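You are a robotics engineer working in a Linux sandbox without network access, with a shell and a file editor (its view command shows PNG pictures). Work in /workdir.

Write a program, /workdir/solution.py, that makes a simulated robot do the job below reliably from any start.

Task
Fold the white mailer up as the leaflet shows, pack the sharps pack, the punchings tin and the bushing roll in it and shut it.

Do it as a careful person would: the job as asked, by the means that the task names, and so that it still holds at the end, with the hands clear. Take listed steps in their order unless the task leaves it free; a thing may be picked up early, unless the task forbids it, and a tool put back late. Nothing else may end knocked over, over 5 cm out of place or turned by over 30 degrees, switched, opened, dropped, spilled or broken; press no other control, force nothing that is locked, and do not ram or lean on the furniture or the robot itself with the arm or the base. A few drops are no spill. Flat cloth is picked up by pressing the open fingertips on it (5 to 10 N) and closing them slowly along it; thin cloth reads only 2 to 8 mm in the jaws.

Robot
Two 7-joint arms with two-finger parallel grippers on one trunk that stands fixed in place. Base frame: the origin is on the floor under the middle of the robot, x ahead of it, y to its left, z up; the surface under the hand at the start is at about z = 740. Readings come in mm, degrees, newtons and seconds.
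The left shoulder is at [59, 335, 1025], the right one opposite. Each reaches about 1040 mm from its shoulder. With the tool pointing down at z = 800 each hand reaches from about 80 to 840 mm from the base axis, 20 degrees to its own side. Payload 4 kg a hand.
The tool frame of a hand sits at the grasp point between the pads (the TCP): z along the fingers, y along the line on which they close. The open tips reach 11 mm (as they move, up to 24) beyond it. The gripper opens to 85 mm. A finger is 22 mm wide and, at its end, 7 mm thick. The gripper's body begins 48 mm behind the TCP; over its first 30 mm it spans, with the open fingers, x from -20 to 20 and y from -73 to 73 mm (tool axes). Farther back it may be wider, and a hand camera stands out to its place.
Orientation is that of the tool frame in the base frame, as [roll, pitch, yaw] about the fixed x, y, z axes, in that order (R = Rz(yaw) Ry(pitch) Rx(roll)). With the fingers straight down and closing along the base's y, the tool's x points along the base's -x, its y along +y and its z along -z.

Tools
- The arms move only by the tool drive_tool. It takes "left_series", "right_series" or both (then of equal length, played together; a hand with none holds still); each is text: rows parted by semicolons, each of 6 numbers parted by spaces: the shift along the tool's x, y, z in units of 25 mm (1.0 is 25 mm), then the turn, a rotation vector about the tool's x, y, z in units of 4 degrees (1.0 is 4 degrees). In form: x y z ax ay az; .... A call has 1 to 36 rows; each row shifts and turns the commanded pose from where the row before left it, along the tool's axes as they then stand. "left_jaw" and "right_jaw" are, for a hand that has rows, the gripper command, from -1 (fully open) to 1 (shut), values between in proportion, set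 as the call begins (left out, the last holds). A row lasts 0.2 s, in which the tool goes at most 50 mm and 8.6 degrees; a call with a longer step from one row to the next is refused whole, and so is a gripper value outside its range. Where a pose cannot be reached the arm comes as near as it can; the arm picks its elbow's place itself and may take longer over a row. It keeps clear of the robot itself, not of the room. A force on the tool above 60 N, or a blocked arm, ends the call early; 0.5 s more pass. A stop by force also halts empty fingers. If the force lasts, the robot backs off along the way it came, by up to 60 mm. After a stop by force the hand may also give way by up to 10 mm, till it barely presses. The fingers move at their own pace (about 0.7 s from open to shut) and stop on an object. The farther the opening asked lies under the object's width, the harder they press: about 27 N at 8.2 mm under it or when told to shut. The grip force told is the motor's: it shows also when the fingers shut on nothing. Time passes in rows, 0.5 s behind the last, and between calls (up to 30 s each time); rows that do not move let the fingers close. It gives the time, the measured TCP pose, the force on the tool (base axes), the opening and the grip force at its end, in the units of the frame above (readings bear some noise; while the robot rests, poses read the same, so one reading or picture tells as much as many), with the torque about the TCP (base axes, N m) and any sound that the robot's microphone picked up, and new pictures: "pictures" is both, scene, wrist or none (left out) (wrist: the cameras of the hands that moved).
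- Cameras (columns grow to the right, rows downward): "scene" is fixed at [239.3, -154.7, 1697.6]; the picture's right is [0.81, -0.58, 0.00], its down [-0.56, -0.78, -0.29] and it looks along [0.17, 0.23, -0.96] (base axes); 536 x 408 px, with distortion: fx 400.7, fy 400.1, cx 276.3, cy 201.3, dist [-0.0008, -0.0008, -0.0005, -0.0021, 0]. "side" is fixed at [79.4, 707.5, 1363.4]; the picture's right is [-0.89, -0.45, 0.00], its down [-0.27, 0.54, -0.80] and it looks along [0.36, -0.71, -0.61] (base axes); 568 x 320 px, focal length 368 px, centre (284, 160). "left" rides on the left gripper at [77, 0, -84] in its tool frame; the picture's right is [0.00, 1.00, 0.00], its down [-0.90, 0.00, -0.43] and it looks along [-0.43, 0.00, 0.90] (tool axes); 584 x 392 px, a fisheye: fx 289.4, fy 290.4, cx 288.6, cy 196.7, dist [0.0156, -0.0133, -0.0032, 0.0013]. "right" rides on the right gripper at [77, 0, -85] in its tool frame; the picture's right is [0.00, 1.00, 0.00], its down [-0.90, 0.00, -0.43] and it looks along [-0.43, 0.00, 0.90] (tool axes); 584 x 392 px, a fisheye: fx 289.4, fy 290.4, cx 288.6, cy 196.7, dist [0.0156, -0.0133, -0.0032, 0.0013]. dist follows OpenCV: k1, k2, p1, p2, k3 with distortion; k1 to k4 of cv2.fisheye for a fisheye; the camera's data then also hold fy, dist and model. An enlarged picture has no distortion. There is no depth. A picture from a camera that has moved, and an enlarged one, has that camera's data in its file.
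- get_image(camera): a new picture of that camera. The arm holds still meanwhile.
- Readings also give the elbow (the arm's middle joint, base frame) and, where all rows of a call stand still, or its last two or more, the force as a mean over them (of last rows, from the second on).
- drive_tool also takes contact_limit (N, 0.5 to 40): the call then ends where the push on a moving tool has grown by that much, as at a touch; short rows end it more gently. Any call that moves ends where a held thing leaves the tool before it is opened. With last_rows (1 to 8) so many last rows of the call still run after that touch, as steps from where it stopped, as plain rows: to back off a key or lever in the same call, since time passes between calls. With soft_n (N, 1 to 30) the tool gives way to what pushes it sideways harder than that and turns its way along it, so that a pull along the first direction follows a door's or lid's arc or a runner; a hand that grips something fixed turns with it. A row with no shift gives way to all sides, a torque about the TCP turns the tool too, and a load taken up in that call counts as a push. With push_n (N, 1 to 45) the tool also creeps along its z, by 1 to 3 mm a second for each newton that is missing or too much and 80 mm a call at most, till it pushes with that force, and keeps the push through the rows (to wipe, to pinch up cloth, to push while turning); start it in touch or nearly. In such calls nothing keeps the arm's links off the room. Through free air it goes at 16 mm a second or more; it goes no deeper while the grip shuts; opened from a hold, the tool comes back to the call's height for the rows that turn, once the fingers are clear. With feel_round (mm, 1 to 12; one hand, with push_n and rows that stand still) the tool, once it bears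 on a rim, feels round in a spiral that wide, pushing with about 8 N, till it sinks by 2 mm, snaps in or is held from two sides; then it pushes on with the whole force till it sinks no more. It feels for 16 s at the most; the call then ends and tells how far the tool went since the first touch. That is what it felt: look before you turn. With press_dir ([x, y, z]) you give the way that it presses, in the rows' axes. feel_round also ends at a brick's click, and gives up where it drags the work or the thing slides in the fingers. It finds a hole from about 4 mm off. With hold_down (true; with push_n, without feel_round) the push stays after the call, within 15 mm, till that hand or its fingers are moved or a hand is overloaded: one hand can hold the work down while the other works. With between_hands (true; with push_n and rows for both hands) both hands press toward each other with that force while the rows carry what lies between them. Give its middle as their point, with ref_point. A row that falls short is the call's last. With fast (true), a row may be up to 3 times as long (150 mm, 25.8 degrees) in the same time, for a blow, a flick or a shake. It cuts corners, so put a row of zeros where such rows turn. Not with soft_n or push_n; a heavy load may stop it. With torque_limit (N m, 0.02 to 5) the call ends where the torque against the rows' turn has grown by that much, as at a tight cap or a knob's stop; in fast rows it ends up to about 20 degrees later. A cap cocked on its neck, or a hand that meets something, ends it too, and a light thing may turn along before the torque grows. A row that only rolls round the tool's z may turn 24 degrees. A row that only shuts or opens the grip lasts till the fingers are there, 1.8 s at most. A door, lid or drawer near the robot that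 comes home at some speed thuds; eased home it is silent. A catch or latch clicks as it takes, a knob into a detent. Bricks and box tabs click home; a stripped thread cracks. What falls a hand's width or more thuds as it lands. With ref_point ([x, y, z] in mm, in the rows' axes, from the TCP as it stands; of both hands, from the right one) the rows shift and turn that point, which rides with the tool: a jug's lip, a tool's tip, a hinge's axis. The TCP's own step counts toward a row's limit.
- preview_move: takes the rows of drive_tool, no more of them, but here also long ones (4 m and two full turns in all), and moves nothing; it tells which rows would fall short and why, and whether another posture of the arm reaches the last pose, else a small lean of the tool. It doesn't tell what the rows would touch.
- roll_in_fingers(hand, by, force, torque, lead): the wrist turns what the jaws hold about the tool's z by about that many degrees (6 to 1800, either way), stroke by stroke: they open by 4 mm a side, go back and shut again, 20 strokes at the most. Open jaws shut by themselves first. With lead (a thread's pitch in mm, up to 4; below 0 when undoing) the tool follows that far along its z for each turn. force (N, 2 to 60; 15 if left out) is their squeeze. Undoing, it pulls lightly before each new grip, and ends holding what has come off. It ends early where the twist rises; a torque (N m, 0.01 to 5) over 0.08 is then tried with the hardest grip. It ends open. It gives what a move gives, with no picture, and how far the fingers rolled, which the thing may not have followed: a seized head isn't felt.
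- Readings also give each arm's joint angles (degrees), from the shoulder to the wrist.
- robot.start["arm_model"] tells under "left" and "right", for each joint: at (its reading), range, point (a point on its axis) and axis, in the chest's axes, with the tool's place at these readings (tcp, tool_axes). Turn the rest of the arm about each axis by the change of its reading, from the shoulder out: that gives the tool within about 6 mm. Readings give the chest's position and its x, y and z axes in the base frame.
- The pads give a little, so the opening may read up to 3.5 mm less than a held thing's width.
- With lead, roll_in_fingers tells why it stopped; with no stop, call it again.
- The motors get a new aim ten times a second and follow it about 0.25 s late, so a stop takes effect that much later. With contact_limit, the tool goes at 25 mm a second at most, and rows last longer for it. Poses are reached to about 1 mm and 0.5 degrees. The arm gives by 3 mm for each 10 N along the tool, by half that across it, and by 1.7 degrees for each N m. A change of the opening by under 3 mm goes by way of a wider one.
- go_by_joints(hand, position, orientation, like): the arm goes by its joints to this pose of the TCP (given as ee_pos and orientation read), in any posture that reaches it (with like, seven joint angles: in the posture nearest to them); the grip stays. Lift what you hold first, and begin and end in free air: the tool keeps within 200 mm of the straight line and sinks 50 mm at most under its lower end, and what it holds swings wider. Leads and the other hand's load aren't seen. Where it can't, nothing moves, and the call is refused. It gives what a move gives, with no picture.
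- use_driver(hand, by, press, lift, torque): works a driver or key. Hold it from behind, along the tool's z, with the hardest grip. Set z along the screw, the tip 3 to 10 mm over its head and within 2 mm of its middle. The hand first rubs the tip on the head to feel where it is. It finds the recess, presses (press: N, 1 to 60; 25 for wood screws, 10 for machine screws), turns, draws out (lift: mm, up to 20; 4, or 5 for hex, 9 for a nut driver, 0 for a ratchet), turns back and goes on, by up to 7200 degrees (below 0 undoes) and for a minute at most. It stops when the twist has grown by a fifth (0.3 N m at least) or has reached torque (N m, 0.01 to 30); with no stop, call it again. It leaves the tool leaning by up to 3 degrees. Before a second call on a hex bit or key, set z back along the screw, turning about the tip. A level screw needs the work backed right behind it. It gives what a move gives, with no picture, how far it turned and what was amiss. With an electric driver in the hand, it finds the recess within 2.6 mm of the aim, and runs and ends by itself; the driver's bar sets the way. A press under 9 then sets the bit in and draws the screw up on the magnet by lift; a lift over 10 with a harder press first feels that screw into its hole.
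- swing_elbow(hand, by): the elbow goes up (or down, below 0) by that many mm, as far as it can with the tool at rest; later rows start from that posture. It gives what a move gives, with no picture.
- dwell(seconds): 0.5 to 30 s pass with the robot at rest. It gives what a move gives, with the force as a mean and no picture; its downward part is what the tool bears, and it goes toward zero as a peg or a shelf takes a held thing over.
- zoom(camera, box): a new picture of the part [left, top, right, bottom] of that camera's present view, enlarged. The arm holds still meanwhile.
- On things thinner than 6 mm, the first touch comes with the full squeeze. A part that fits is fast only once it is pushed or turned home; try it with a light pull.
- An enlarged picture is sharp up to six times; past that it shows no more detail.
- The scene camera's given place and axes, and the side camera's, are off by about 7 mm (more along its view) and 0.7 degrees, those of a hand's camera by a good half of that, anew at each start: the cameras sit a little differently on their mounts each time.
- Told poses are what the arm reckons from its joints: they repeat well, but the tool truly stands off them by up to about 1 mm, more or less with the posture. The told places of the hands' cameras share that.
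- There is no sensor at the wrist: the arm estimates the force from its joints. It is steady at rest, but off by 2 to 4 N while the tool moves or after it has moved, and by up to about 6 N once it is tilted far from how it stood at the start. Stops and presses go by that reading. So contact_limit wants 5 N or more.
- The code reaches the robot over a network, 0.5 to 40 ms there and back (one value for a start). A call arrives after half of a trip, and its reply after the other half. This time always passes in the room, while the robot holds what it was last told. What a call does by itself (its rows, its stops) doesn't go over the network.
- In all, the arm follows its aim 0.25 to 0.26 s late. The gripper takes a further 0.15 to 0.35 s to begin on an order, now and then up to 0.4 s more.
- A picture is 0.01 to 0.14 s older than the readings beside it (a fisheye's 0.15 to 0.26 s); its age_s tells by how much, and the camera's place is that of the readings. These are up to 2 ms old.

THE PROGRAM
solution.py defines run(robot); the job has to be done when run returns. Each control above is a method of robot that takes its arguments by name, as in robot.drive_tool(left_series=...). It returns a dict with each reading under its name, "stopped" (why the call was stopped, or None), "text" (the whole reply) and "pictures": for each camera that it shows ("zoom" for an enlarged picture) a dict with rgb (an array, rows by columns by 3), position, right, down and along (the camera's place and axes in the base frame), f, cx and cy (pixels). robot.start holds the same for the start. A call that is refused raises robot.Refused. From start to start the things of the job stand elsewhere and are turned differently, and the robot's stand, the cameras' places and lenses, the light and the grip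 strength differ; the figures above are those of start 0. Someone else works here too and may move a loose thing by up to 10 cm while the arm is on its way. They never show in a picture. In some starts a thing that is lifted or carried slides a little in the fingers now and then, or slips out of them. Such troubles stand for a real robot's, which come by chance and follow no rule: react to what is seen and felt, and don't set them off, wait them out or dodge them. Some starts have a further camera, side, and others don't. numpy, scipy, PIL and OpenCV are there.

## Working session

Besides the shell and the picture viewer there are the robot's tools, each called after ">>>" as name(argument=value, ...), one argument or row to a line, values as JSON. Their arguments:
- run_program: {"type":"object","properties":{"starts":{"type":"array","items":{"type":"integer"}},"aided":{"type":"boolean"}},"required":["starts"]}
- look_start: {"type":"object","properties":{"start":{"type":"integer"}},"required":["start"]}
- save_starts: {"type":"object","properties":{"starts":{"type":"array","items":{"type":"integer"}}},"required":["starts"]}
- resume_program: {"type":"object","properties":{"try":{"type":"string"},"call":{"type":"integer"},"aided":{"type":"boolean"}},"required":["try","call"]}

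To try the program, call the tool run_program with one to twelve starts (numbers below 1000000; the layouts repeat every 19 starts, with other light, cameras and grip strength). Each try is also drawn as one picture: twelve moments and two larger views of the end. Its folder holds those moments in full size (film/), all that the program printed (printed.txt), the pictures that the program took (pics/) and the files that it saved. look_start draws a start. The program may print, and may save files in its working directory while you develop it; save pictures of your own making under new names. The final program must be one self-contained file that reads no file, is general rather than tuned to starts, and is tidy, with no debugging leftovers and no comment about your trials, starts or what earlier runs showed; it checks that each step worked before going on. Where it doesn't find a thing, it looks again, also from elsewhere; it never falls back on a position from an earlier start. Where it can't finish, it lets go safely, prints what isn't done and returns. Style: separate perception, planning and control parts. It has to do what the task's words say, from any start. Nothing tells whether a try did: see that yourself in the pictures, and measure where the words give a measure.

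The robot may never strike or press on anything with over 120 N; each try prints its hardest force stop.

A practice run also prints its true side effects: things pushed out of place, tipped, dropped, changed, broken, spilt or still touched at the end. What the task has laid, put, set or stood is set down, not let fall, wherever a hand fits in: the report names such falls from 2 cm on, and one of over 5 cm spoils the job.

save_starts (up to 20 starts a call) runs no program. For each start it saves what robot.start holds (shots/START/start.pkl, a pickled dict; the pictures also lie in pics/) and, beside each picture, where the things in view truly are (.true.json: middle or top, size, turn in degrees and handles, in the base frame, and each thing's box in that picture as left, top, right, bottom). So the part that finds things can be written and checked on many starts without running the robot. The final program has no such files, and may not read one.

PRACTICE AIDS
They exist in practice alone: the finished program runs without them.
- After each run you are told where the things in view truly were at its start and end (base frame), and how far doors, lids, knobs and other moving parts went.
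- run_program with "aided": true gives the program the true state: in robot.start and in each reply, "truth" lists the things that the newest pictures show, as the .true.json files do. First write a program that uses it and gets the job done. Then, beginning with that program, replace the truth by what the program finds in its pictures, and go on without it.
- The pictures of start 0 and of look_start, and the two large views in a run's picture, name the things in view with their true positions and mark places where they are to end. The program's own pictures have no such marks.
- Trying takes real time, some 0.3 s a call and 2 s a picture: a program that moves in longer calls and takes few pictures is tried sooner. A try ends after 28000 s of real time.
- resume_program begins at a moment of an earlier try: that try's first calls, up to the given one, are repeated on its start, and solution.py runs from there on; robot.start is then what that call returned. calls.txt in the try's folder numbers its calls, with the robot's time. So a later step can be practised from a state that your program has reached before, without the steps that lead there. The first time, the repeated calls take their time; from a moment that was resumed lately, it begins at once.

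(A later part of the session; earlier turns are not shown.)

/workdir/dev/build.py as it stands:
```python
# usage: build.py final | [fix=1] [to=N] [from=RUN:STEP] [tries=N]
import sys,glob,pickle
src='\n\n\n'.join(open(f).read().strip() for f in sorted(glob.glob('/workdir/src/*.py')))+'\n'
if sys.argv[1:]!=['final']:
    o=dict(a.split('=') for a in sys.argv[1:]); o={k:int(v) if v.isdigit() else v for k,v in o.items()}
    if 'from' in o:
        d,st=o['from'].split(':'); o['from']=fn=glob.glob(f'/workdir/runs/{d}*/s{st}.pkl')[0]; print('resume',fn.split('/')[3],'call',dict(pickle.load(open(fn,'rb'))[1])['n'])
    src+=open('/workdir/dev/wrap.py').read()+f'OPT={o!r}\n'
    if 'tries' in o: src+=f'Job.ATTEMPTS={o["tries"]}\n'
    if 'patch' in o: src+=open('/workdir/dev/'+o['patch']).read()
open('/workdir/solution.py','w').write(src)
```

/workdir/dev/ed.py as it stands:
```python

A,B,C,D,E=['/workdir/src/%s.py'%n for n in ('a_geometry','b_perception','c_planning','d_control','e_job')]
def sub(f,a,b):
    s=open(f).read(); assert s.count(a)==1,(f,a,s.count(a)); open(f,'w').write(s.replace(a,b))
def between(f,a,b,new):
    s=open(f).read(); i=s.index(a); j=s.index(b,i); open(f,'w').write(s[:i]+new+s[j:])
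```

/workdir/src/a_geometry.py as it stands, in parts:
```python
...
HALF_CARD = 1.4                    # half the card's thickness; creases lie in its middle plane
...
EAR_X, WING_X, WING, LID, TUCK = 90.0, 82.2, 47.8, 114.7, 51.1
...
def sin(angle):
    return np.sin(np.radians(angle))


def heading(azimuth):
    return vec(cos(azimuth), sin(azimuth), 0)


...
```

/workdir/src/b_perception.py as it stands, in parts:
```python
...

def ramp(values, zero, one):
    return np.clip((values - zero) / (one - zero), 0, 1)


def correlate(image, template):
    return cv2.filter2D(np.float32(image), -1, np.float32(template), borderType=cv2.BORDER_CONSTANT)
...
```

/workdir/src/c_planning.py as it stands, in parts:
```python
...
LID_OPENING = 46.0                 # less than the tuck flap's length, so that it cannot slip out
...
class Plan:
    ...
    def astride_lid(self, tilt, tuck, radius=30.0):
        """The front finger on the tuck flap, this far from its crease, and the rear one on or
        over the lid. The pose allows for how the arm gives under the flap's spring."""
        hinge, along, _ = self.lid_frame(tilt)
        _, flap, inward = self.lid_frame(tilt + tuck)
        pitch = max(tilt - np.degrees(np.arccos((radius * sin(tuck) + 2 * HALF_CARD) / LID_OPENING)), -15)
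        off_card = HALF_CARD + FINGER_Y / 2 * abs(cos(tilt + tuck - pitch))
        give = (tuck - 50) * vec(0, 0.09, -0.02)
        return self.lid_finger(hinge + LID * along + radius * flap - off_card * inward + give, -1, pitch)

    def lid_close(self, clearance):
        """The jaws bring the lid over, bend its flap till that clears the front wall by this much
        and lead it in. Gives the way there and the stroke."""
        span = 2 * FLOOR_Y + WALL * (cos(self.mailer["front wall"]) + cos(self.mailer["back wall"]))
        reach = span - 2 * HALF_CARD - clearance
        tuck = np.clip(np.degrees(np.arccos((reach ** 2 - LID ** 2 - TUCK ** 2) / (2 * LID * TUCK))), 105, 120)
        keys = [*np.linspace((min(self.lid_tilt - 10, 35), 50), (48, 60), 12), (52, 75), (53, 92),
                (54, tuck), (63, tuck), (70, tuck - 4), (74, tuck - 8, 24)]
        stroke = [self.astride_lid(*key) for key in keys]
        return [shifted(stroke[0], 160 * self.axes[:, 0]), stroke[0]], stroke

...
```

```bash
cd /workdir && cat src/e_job.py
```

```text
# ---------------------------------------------------------------------------------------------
# The job
# ---------------------------------------------------------------------------------------------


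def require(condition, complaint):
    if not condition:
        raise Trouble(complaint)


def folds(panel, low, high):
    return [{panel: angle} for angle in np.arange(low, high + 1, 3.0)]


LID_STATES = [{"lid": lid, "tuck flap": 88 if lid > 64 else 48} for lid in range(-40, 100, 2)]


class Job:
    """The steps of the job. Each looks at what is left to do, does it and checks it, so that a
    step that fails can simply be taken again. Between steps a hand either stands by or holds."""

    ATTEMPTS, SLIPS = 4, 10                        # of one step, before the job is given up

    def __init__(self, robot):
        self.robot, self.hands, self.eyes = robot, Hands(robot), Eyes(robot)
        self.mailer, self.desk, self.spots = Mailer(x=np.mean(WORKSPACE[0])), None, {}
        self.loose = set()                         # panels that are bent but not yet held fast
        self.held_at = None
        self.failures = 0                          # of the present step

    def steps(self):
        steps = [("find the mailer and the things", self.survey),
                 ("lay the blank square", self.square_up),
                 ("fold up the front wall", self.fold_front_wall),
                 ("fold up the back wall", self.fold_back_wall)]
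        for side, end in (("right", "back"), ("right", "front"), ("left", "front"), ("left", "back")):
            steps.append((f"fold in the {side} {end} ear", partial(self.fold_ear, side, end)))
        steps += [(f"roll and lock the {side} side", partial(self.fold_side, side)) for side in ("left", "right")]
        steps += [(f"fold in the {side} lid wing", partial(self.fold_wing, side)) for side in ("right", "left")]
        steps += [("fold the tuck flap", self.fold_tuck_flap)]
        steps += [(f"pack the {item.name}", partial(self.pack, item)) for item in ITEMS]
        return steps + [("shut the lid", self.shut_lid)]

    def attempt(self, what, step):
        self.failures = slips = 0
        while self.failures < self.ATTEMPTS and slips < self.SLIPS:
            try:
                step()
                return True
            except (Trouble, self.robot.Refused) as trouble:
                print(f"Could not {what}: {trouble}")
                if isinstance(trouble, Slipped):
                    slips += 1
                else:
                    self.failures += 1
                self.withdraw()
        return False

    def withdraw(self):
        """Lets go safely: each hand undoes its last moves, the holding one last, and stands by."""
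        for hand in sorted(SIDES, key=lambda hand: hand in self.hands.pressing):
            for action in (self.hands.back_out, self.stand_by) if self.desk else ():
                try:
                    action(hand)
                except (Trouble, self.robot.Refused) as trouble:
                    print(f"While the {hand} hand withdrew: {trouble}")

    def plan(self, side="right"):
        return Plan(self.mailer, side)

    # Looking

    def look(self, cameras=CAMERAS):
        self.hands.wait(0.5)
        return self.eyes.look(self.hands.reading, cameras)

    def track(self, options=(), cameras=SIDES):
        """Looks how the mailer now lies and is folded; gives how far it has shifted."""
        before, views = self.mailer.origin, self.look(cameras)
        fit = self.eyes.follow(views, self.mailer, sorted(self.loose), options)
        if not fit.sound:
            views = self.look()
            found = self.eyes.locate(views, self.mailer, 60).mailer
            fit = self.eyes.follow(views, found, sorted(self.loose), options)
            require(fit.sound, "the mailer does not look as it should")
        self.mailer = fit.mailer
        return norm(self.mailer.origin - before)

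    def expect(self, angles):
        self.mailer.update(angles)
        self.loose.update(angles)

    def measure(self, panel, expected, low, high):
        """The angle at which a panel has come to rest."""
        self.expect({panel: expected})
        self.track(folds(panel, low, high))
        return self.mailer[panel]

    def survey(self):
        first_views = self.look()
        rough = self.eyes.locate(first_views, self.mailer, 180, CAMERAS)
        middle = rough.mailer["y"] if rough.sound else 100 * self.failures - 50
        for hand, s in SIDES.items():
            self.hands.take_posture(hand, Pose(vec(440, middle - 200 * s, 980), tool(90 * s)))
        views = self.look()
        fit = self.eyes.locate(views, rough.mailer, 180, CAMERAS)
        require(fit.sound, "no flat white blank is to be seen")
        self.mailer, self.desk = fit.mailer, self.eyes.desk(first_views + views, fit.mailer)
        for item in ITEMS:
            self.find(item, first_views + views)

    def find(self, item, views=None):
        """Looks for an item all over the desk, from one place after another."""
        for lookout in [None] + lookouts(self.mailer, self.desk):
            if lookout:
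                self.hands.move("right", [lookout])
            spot = self.eyes.find_on_desk(self.look() if lookout or not views else views, item, self.desk)
            if spot:
                self.spots[item] = spot
                return spot
        raise Trouble(f"the {item.name} is not to be seen")

    def calibrate(self):
        """Finds how the cameras sit on their mounts, from the flat blank seen from several places."""
        views = []
        for poses in zip(*(self.plan(hand).viewpoints() for hand in SIDES)):
            self.hands.move_together({hand: [pose] for hand, pose in zip(SIDES, poses)})
            views += self.look(SIDES)
        views += self.look(["scene"])
        fit = self.eyes.locate(views, self.mailer, 180)
        require(fit.count > 100, "the blank is not to be seen")
        for hand in SIDES:
            own = self.eyes.settle([view for view in views if view.camera == hand], fit.mailer, [hand])
            require(own.sound, "the blank does not look as it should")
        self.mailer = self.eyes.settle(views, fit.mailer, ["scene"]).mailer
        return views

    # Holding

    def stand_by(self, *hands):
        square = self.mailer.but({"yaw": SQUARE_YAW})
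        self.hands.lift_off(*hands)
        self.hands.mark_clear(*hands)
        self.hands.move_together({hand: Plan(square, hand).way_to_standby(self.hands.aim[hand]) for hand in hands})
        self.hands.mark_clear(*hands)

    def lower(self, hand, pose, **options):
        require(not self.hands.move(hand, [pose], touch=12, **options), "the hand met something on its way down")

    def hold(self, side, place):
        """The other hand presses the mailer to the table for the work on this side."""
        hand = other(side)
        if hand not in self.hands.pressing or self.held_at != place:
            if self.hands.pressing:
                self.stand_by(*self.hands.pressing)
            pose, opening, _ = self.plan(side).hold(place)
            self.hands.move(hand, [raised(pose, 80)], opening)
            self.track()
            pose, _, push = self.plan(side).hold(place)
            self.hands.move(hand, [raised(pose, 65)])
            self.lower(hand, pose)
            self.hands.press(hand, push)
            self.held_at = place

    # Laying out

    def square_up(self):
        """Slides the blank to where both hands can work on it, after clearing its way."""
        if self.failures:
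            self.survey()
        goal = work_place(self.mailer, self.desk, self.spots)
        route = blank_route(self.mailer, goal, self.desk)
        for item in ITEMS:
            if working_room(route, item, self.spots[item]) < 0:
                self.set_aside(item, parking_spot(item, route, self.desk, self.spots))
        self.slide_blank(goal, Cage(route))
        views = self.calibrate()
        self.stand_by(*SIDES)
        require(norm(self.mailer.origin - goal.origin) < 10 and abs(wrap(self.mailer["yaw"] - SQUARE_YAW)) < 5,
                "it did not follow the fingers")
        for item in ITEMS:
            require(working_room([self.mailer], item, self.find(item, views)) > -8, f"the {item.name} is in the way")
        self.stand_by("right")

    def slide_blank(self, goal, cage):
        self.hands.move_together(cage.paths([self.mailer], 10, 80), dict.fromkeys(SIDES, 0))
        require(self.track() < 25, "it has been moved")
        route = blank_route(self.mailer, goal, self.desk)
        self.hands.move_together(cage.paths(route[:1], 10, 10))
        self.hands.move_together(cage.paths(route[:1], 10), step=6)
        self.hands.move_together(cage.paths(route, 1.5), step=10)
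        self.hands.move_together(cage.paths(route[-1:], 7, 2), step=6)
        self.hands.move_together(cage.paths(route[-1:], 7, 60))
        self.hands.mark_clear(*SIDES)
        self.mailer = route[-1].but({"yaw": SQUARE_YAW})

    def set_aside(self, item, spot):
        plan = self.plan()
        place = plan.local(spot)
        self.pick_up(item, place.yaw)
        self.carry([raised(self.hands.aim["right"], 26), plan.grasp(place, 30, item.width)])
        self.set_down(item, plan, place, 0)
        self.spots[item] = spot

    # Folding

    def lift_edge(self, side, paths):
        """`paths` makes a plan's way there, stroke and way off for a given push."""
        self.hands.move(side, paths(self.plan(side))[0][:1], 0)
        self.track(cameras=[side])
        way_there, stroke, way_off = paths(self.plan(side))
        self.hands.move(side, way_there)
        self.hands.move(side, stroke, step=6)
        self.hands.move(side, way_off, step=12)
        self.hands.mark_clear(side)

    def fold_front_wall(self):
        self.hold("right", "behind the front wall")
        if self.mailer["front wall"] < 18:
            self.lift_edge("right", partial(Plan.front_lift, push=11 + self.failures))
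            require(self.measure("front wall", 30, 0, 60) > 18, "its edge slipped off the finger")
        way_in, way_out = self.plan().front_overfold(155 + 2 * self.failures)
        self.hands.move("right", way_in[:1], 0)
        self.hands.move("right", way_in[1:], step=15)
        self.hands.wait(8)
        self.hands.move("right", way_out)
        self.stand_by("right")
        self.expect({"left front ear": -12, "right front ear": -12})
        require(self.measure("front wall", 88, 0, 120) > 80, "it sprang back")

    def fold_back_wall(self):
        if self.mailer["back wall"] < 15 and self.mailer["right lid wing"] < 25:
            self.hold("right", "on the lid")
            self.hands.move("right", [raised(self.plan().wing_lift(0)[0][0], 40)])
            self.lift_edge("right", partial(Plan.wing_lift, push=10 + self.failures))
            self.hands.move("right", [raised(self.hands.aim["right"], 50)])
            require(self.measure("right lid wing", 36, 0, 75) > 25, "the lid's wing slipped off the finger")
        self.hold("right", "out of the back wall's way")
        way_in, way_out = self.plan().back_overfold(156 + self.failures)
        self.pinch("right", way_in[0], 32, 41)
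        self.hands.move("right", way_in)
        self.hands.wait(8)
        self.hands.move("right", way_out)
        self.unpinch("right", 32, 56)
        self.stand_by("right")
        self.expect({"back wall": 83, "lid": -31, "right lid wing": 12, "left back ear": -14, "right back ear": -14})
        self.track([{"back wall": back, "lid": lid} for back in range(65, 100, 6) for lid in range(-50, -10, 3)],
                   ["right", "scene"])
        require(self.mailer["back wall"] > 76, "it sprang back")

    def pinch(self, hand, pose, opening, run_up):
        self.hands.move(hand, [backed(pose, run_up + 40), backed(pose, run_up)], opening)
        self.hands.move(hand, [pose], step=20)
        require(1 < self.hands.grip(hand, 0) < 6, "the jaws missed the card")

    def unpinch(self, hand, opening, distance):
        self.hands.grip(hand, opening)
        self.hands.move(hand, [backed(self.hands.aim[hand], distance)])
        self.hands.mark_clear(hand)

    def crease_flap(self, side, paths, opening, top):
        way_there, sweep, creasing, way_off = paths(opening, top)
        self.hands.move(side, way_there, opening)
        self.hands.move(side, sweep + [creasing], step=12)
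        self.hands.grip(side, Plan.crease_opening(top))
        self.hands.wait(4 + 2 * self.failures)
        self.hands.grip(side, opening)
        self.hands.move(side, way_off, step=15)
        self.stand_by(side)

    def fold_ear(self, side, end):
        self.hold(side, "on the floor")
        self.track(cameras=[side])
        self.crease_flap(side, partial(self.plan(side).ear_fold, end), 34, 157 + 4 * self.failures)
        require(self.measure(f"{side} {end} ear", 90, -45, 135) > 80, "it sprang back")

    def fold_side(self, side):
        outer, *_ = strips = [f"{side} {strip}" for strip in ("outer wall", "wall top", "inner wall")]
        self.hold(side, "on the floor")
        if self.mailer[outer] < 10:
            self.lift_edge(side, partial(Plan.shoulder_lift, push=6 + self.failures))
            require(self.measure(outer, 17, 0, 45) > 10, "its edge slipped off the finger")
        if self.mailer[outer] < 80:
            self.hands.clicks = 0
            self.roll_side(side)
        else:
            self.hands.move(side, [self.plan(side).astride(10, height) for height in (80, 24)], 23)
        self.lock_side(side)
        locked = dict(zip(strips, (90, 88, 91)))
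        self.mailer.update(locked)
        self.loose -= {outer, f"{side} front ear", f"{side} back ear"}
        self.track([locked] + [dict(zip(strips, (a, 57, b))) for a in range(35, 70, 3) for b in (25, 37, 49)])
        require(self.mailer[outer] > 80, "it sprang open")
        require(self.hands.clicks, "its tabs did not click home")

    def roll_side(self, side):
        plan = self.plan(side)
        if self.mailer[f"{side} wall top"] < 20:
            way_there, arc, way_back = plan.side_raise()
            roll = plan.side_roll(52)
            self.hands.move(side, way_there, 0)
            self.hands.move(side, arc, step=15)
            self.hands.move(side, way_back + roll[:1])
        else:
            roll = plan.side_regrip(52)
            self.hands.move(side, roll[:1])
        self.hands.grip(side, 52)
        self.hands.move(side, roll[1:], step=15)
        for opening, pose in plan.side_close():
            self.hands.grip(side, opening)
            self.hands.move(side, [pose])

    def lock_side(self, side):
        """Squeezes the double wall shut, lifting a little so that its tabs slide over the floor,
        then draws them down into their slots and presses them home."""
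        plan, width = self.plan(side), self.hands.width(side)
        for _ in range(8):
            self.hands.move(side, [plan.astride(max(width - 6, 10), 24)])
            self.hands.grip(side, max(width - 8, 0))
            self.hands.move(side, [plan.astride(max(width - 10, 10), 28)] * 3, 0)
            width = self.hands.width(side)
            if width < 10.2:
                break
            self.hands.grip(side, width + 1)
        self.hands.move(side, [plan.astride(10, 17)], 0, step=4)
        self.hands.move(side, [plan.astride(10, 21)])
        self.unpinch(side, 22, 58)
        if width < 12:
            self.hands.grip(side, 0)
            self.hands.move(side, [plan.over_tabs()])
            self.hands.press(side, -22 * EZ)
        self.stand_by(side)

    def fold_wing(self, side, held_at="on the floor"):
        wing = f"{side} lid wing"
        self.hold(side, held_at)
        self.track(cameras=[side])
        plan = self.plan(side)
        if self.mailer[wing] < 45:
            grip = partial(plan.wing_grip, tilt=plan.lid_tilt + 4)
            self.pinch(side, grip(0), 60, 90)
            self.hands.move(side, [grip(a) for a in (*range(8, 121, 8), *range(112, 55, -8))])
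            self.unpinch(side, 38, 60)
        self.crease_flap(side, plan.wing_fold, 38, 162 + 3 * self.failures)
        require(self.measure(wing, 94, 0, 135) > 88, "it sprang back")

    def fold_tuck_flap(self):
        self.hold("left", "on the floor")
        plan = self.plan("left")
        grip = partial(plan.tuck_grip, tilt=plan.lid_tilt)
        start = self.mailer["tuck flap"]
        self.pinch("left", grip(start), 60, 80)
        self.hands.move("left", [grip(a) for a in (*np.linspace(start, 104 + 8 * self.failures, 14), *range(96, 47, -8))])
        self.unpinch("left", 38, 90)
        self.stand_by("left", "right")
        require(self.measure("tuck flap", 50, 0, 90) > 38, "it sprang back")

    # Packing

    def in_box(self, item):
        return np.all(np.abs(self.plan().local(self.spots[item]).xy) < (FLOOR_X, FLOOR_Y))

    def obstacles(self, item):
        others = {thing: spot for thing, spot in self.spots.items() if thing is not item}
        return self.plan().obstacles(self.desk, others)

    def pick_up(self, item, liked):
        """Comes down over the item, looking again on the way, and grips it."""
        height = 110
        for _ in range(6):
            grasp, opening, room = self.plan().choose_grasp(item, self.spots[item], self.obstacles(item), liked)
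            require(room > 0, "the fingers have no room round it")
            self.hands.move("right", [self.plan().grasp(grasp, h, item.width) for h in (max(height, 45), height)], opening)
            if height == GRIP_HEIGHT:
                require(abs(self.hands.grip("right", 0) - item.width) < 5, "the jaws missed it")
                return grasp
            before = self.spots[item]
            self.spots[item] = self.eyes.find_near(self.look(["right"]), item, before.xy)
            if not self.spots[item]:
                self.spots[item] = before
                self.hands.move("right", [self.plan().grasp(grasp, 110, item.width)])
                self.find(item)
                height = 110
            else:
                height = 45 if height == 110 else GRIP_HEIGHT
        raise Trouble("it is not where it seemed to be")

    def carry(self, path, **options):
        self.hands.move("right", path, carrying=True, **options)

    def set_down(self, item, plan, place, floor):
        self.lower("right", plan.grasp(place, floor + GRIP_HEIGHT + 7, item.width), carrying=True)
        self.carry([plan.grasp(place, floor + GRIP_HEIGHT - 0.8, item.width)], step=5)
        self.hands.grip("right", item.width + 6)
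        self.hands.mark_clear("right")
        self.hands.move("right", [plan.grasp(place, 70, item.width)])
        self.hands.mark_clear("right")

    def pack(self, item):
        self.track()
        self.find(item)
        if not self.in_box(item):
            self.make_room(item)
            self.put_in(item)
        if self.plan().shortfall(item, self.spots[item]) > 8:
            self.push_aside(item)

    def make_room(self, item):
        """Sets aside the things still to be packed that leave the fingers no room round this one."""
        for thing in ITEMS[ITEMS.index(item) + 1:]:
            room = self.plan().choose_grasp(item, self.spots[item], self.obstacles(item), 180)[-1]
            if room <= 1 and item_gap(item, self.spots[item], thing, self.spots[thing]) < 25:
                self.set_aside(thing, parking_spot(thing, [self.mailer], self.desk, self.spots))

    def put_in(self, item):
        berth = self.plan().choose_berth(item, self.obstacles(item))
        require(berth, "there is no room for it in the box")
        grasp = self.pick_up(item, berth.yaw)
        self.carry(self.plan().way_to_gate(grasp, berth.yaw, 30, item.width))
        self.carry(self.plan().way_into_box(berth, item.width)[:1])
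        self.track()
        self.carry(self.plan().way_into_box(berth, item.width))
        self.set_down(item, self.plan(), berth, 2 * HALF_CARD)
        self.check_packed(item)

    def push_aside(self, item):
        self.hold("right", "on the far side wall")
        self.check_packed(item)
        way_there, behind, stroke = self.plan().push(item, self.spots[item])
        self.hands.move("right", way_there, 0)
        self.lower("right", behind)
        self.hands.move("right", stroke, step=12)
        self.stand_by("right")
        self.stand_by("left")
        self.check_packed(item)
        require(self.plan().shortfall(item, self.spots[item]) < 8, "it did not slide aside")

    def check_packed(self, item):
        self.stand_by("right")
        self.track()
        spot = self.eyes.find_near(self.look(), item, self.mailer.origin[:2], 90)
        require(spot, "it is not to be seen in the box")
        self.spots[item] = spot
        require(self.in_box(item), "it lies outside the box")

    # Shutting

    def shut_lid(self):
        self.track(LID_STATES if self.failures else (), CAMERAS)
        for side in SIDES:
            if self.mailer[f"{side} lid wing"] < 88 and self.plan().lid_tilt < 15:
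                self.fold_wing(side, "on the far side wall")
        self.hold("right", "on the far side wall")
        self.track()
        press, way_off = self.plan().lid_press()
        if self.mailer["tuck flap"] < 80:
            way_there, stroke = self.plan().lid_close(9 + 3 * self.failures)
            self.hands.move("right", way_there, LID_OPENING)
            require(not self.hands.move("right", stroke, touch=20), "it jammed")
        else:
            self.hands.move("right", way_off[::-1], LID_OPENING)
        self.hands.move("right", press, step=6)
        self.hands.wait(8)
        self.hands.move("right", way_off)
        self.stand_by("right")
        self.stand_by("left")
        self.mailer.update({"back wall": 89, "lid": 91, "tuck flap": 88})
        self.loose = {"back wall", "lid"}
        self.track(LID_STATES)
        require(self.plan().lid_tilt > 86, "it did not stay down")


def run(robot):
    job = Job(robot)
    steps = job.steps()
    for index, (what, step) in enumerate(steps):
        if not job.attempt(what, step):
            print("Not done:", "; ".join(what for what, _ in steps[index:]))
            return
    print("The mailer is folded, packed and shut.")
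```

```bash
cd /workdir && cat dev/dry.py && python dev/dry.py 1 4 13 17 2>&1 | tail -40
```

```text
exec(open('/workdir/dev/off.py').read())
def require(c,m): pass
for s in map(int,sys.argv[1:]):
    st=pickle.load(open(f'shots/{s}/start.pkl','rb'))
    class R:
        start=st; Refused=KeyboardInterrupt; z=dict(st); t=0; far=0; near=999; n=0
        def get_image(s,camera): R.n+=1; return st
        def dwell(s,seconds): R.t+=seconds; return dict(s.z)
        def go_by_joints(s,hand,position,orientation,like): s.z[hand+'_ee_pos']=position; s.z[hand+'_orientation']=orientation; return dict(s.z)
        def drive_tool(s,**k):
            for h,sg in SIDES.items():
                if h+'_series' not in k: continue
                p=vec(*s.z[h+'_ee_pos']); A=Rotation.from_euler('xyz',s.z[h+'_orientation'],degrees=True).as_matrix()
                rows=[np.array(r.split(),float) for r in k[h+'_series'].split(';')]; assert len(rows)<=36
                for r in rows:
                    assert norm(r[:3])<=2 and norm(r[3:])<=2.15; p=p+A@r[:3]*25; A=A@turn(r[3:]*4)
                    d=norm(p-310*A[:,2]-vec(59,-335*sg,1025)); R.far=max(R.far,d); R.near=min(R.near,d)
                s.z[h+'_ee_pos']=p; s.z[h+'_orientation']=Rotation.from_matrix(A).as_euler('xyz',degrees=True)
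                if h+'_jaw' in k: s.z[h+'_width']=(1-k[h+'_jaw'])*42.5
            R.t+=0.5+0.2*len(rows); return dict(s.z)
    def press(s,h,push): s.pressing[h]=s.aim[h]
    Hands.press=press; j=Job(R())
    cnt={}
    def fn(v,i,xy,within=25):
        if within<50: return Spot(xy,j.spots[i].yaw)
        cnt[i]=cnt.get(i,0)+1; p=BERTHS[i].xy.copy()
        if cnt[i]>2: p=p+PUSHES[i][0]*(PUSHES[i][1]-PUSHES[i][0]@p)
        return Spot(j.mailer.to_base([*p,0])[:2],90)
    for i,(w,f) in enumerate(j.steps()):
        R.far=0;R.near=999; f(); "pack" in w and print({i.name:j.plan().local(p) for i,p in j.spots.items()})
        if R.far>700 or R.near<300: print(s,w,round(R.near),round(R.far))
        j.eyes.follow=lambda v,m,l,o=():Fit(m,1,99); j.eyes.settle=j.eyes.locate=lambda v,m,*a,**k:Fit(m,1,99); j.eyes.find_near=fn; j.eyes.find_on_desk=lambda v,i,d:j.spots[i]
    print(s,'t',R.t,'pics',R.n)
1 fold in the right lid wing 354 702
1 fold in the left lid wing 347 707
1 fold the tuck flap 350 708
{'sharps pack': Spot(xy=array([ 0., 33.]), yaw=180.0), 'punchings tin': Spot(xy=array([305. ,  25.5]), yaw=90.0), 'bushing roll': Spot(xy=array([225., 173.]), yaw=90.0)}
1 pack the sharps pack 334 714
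{'sharps pack': Spot(xy=array([ 0., 33.]), yaw=180.0), 'punchings tin': Spot(xy=array([-49., -18.]), yaw=180.0), 'bushing roll': Spot(xy=array([225., 173.]), yaw=90.0)}
{'sharps pack': Spot(xy=array([ 0., 33.]), yaw=180.0), 'punchings tin': Spot(xy=array([-49., -18.]), yaw=180.0), 'bushing roll': Spot(xy=array([ 22., -16.]), yaw=180.0)}
1 shut the lid 334 749
1 t 560.2999999999992 pics 148
4 lay the blank square 260 661
4 fold up the back wall 273 650
4 fold in the right back ear 238 469
4 roll and lock the left side 249 434
{'sharps pack': Spot(xy=array([ 0., 33.]), yaw=180.0), 'punchings tin': Spot(xy=array([ 230., -115.]), yaw=90.0), 'bushing roll': Spot(xy=array([235., 225.]), yaw=90.0)}
4 pack the sharps pack 295 606
{'sharps pack': Spot(xy=array([ 0., 33.]), yaw=180.0), 'punchings tin': Spot(xy=array([-49., -18.]), yaw=180.0), 'bushing roll': Spot(xy=array([235., 225.]), yaw=90.0)}
4 pack the punchings tin 295 612
{'sharps pack': Spot(xy=array([ 0., 33.]), yaw=180.0), 'punchings tin': Spot(xy=array([-49., -18.]), yaw=180.0), 'bushing roll': Spot(xy=array([ 22., -16.]), yaw=180.0)}
4 shut the lid 295 708
4 t 564.8999999999992 pics 148
13 fold in the right back ear 269 485
13 fold in the right front ear 291 414
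13 roll and lock the left side 278 416
{'sharps pack': Spot(xy=array([-0., 33.]), yaw=180.0), 'punchings tin': Spot(xy=array([225., 140.]), yaw=90.0), 'bushing roll': Spot(xy=array([257.5, -35. ]), yaw=90.0)}
13 pack the sharps pack 293 668
{'sharps pack': Spot(xy=array([-0., 33.]), yaw=180.0), 'punchings tin': Spot(xy=array([-49., -18.]), yaw=180.0), 'bushing roll': Spot(xy=array([257.5, -35. ]), yaw=90.0)}
13 pack the punchings tin 293 578
{'sharps pack': Spot(xy=array([-0., 33.]), yaw=180.0), 'punchings tin': Spot(xy=array([-49., -18.]), yaw=180.0), 'bushing roll': Spot(xy=array([ 22., -16.]), yaw=180.0)}
13 shut the lid 293 699
13 t 562.2999999999992 pics 148
17 fold in the right back ear 274 510
17 fold in the left front ear 255 489
17 roll and lock the left side 288 466
17 fold in the left lid wing 351 703
17 fold the tuck flap 347 706
{'sharps pack': Spot(xy=array([ 0., 33.]), yaw=180.0), 'punchings tin': Spot(xy=array([277.5,  43. ]), yaw=90.0), 'bushing roll': Spot(xy=array([280., -52.]), yaw=90.0)}
{'sharps pack': Spot(xy=array([ 0., 33.]), yaw=180.0), 'punchings tin': Spot(xy=array([-49., -18.]), yaw=180.0), 'bushing roll': Spot(xy=array([280., -52.]), yaw=90.0)}
{'sharps pack': Spot(xy=array([ 0., 33.]), yaw=180.0), 'punchings tin': Spot(xy=array([-49., -18.]), yaw=180.0), 'bushing roll': Spot(xy=array([ 22., -16.]), yaw=180.0)}
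17 shut the lid 331 743
17 t 561.8999999999993 pics 148
```

```bash
cd /workdir && python - <<'E'
exec(open('dev/ed.py').read())
sub(C,"""        pitch = max(tilt - np.degrees(np.arccos((radius * sin(tuck) + 2 * HALF_CARD) / LID_OPENING)), -15)
""","""        both_touch = tilt - acos((radius * sin(tuck) + 2 * HALF_CARD) / LID_OPENING)
        pitch = max(both_touch, -15 * ramp(tilt, -60, -10))
""")
sub(C,"np.degrees(np.arccos((reach ** 2 - LID ** 2 - TUCK ** 2) / (2 * LID * TUCK)))","acos((reach ** 2 - LID ** 2 - TUCK ** 2) / (2 * LID * TUCK))")
sub(B,'''def ramp(values, zero, one):
    return np.clip((values - zero) / (one - zero), 0, 1)


''','')
sub(A,'''def heading(azimuth):''','''def acos(value):
    return np.degrees(np.arccos(np.clip(value, -1, 1)))


def ramp(values, zero, one):
    return np.clip((values - zero) / (one - zero), 0, 1)


def heading(azimuth):''')
E
python dev/dry.py 1 17 2>&1 | grep shut; python dev/build.py fix=0
```

```text
1 shut the lid 334 704
```

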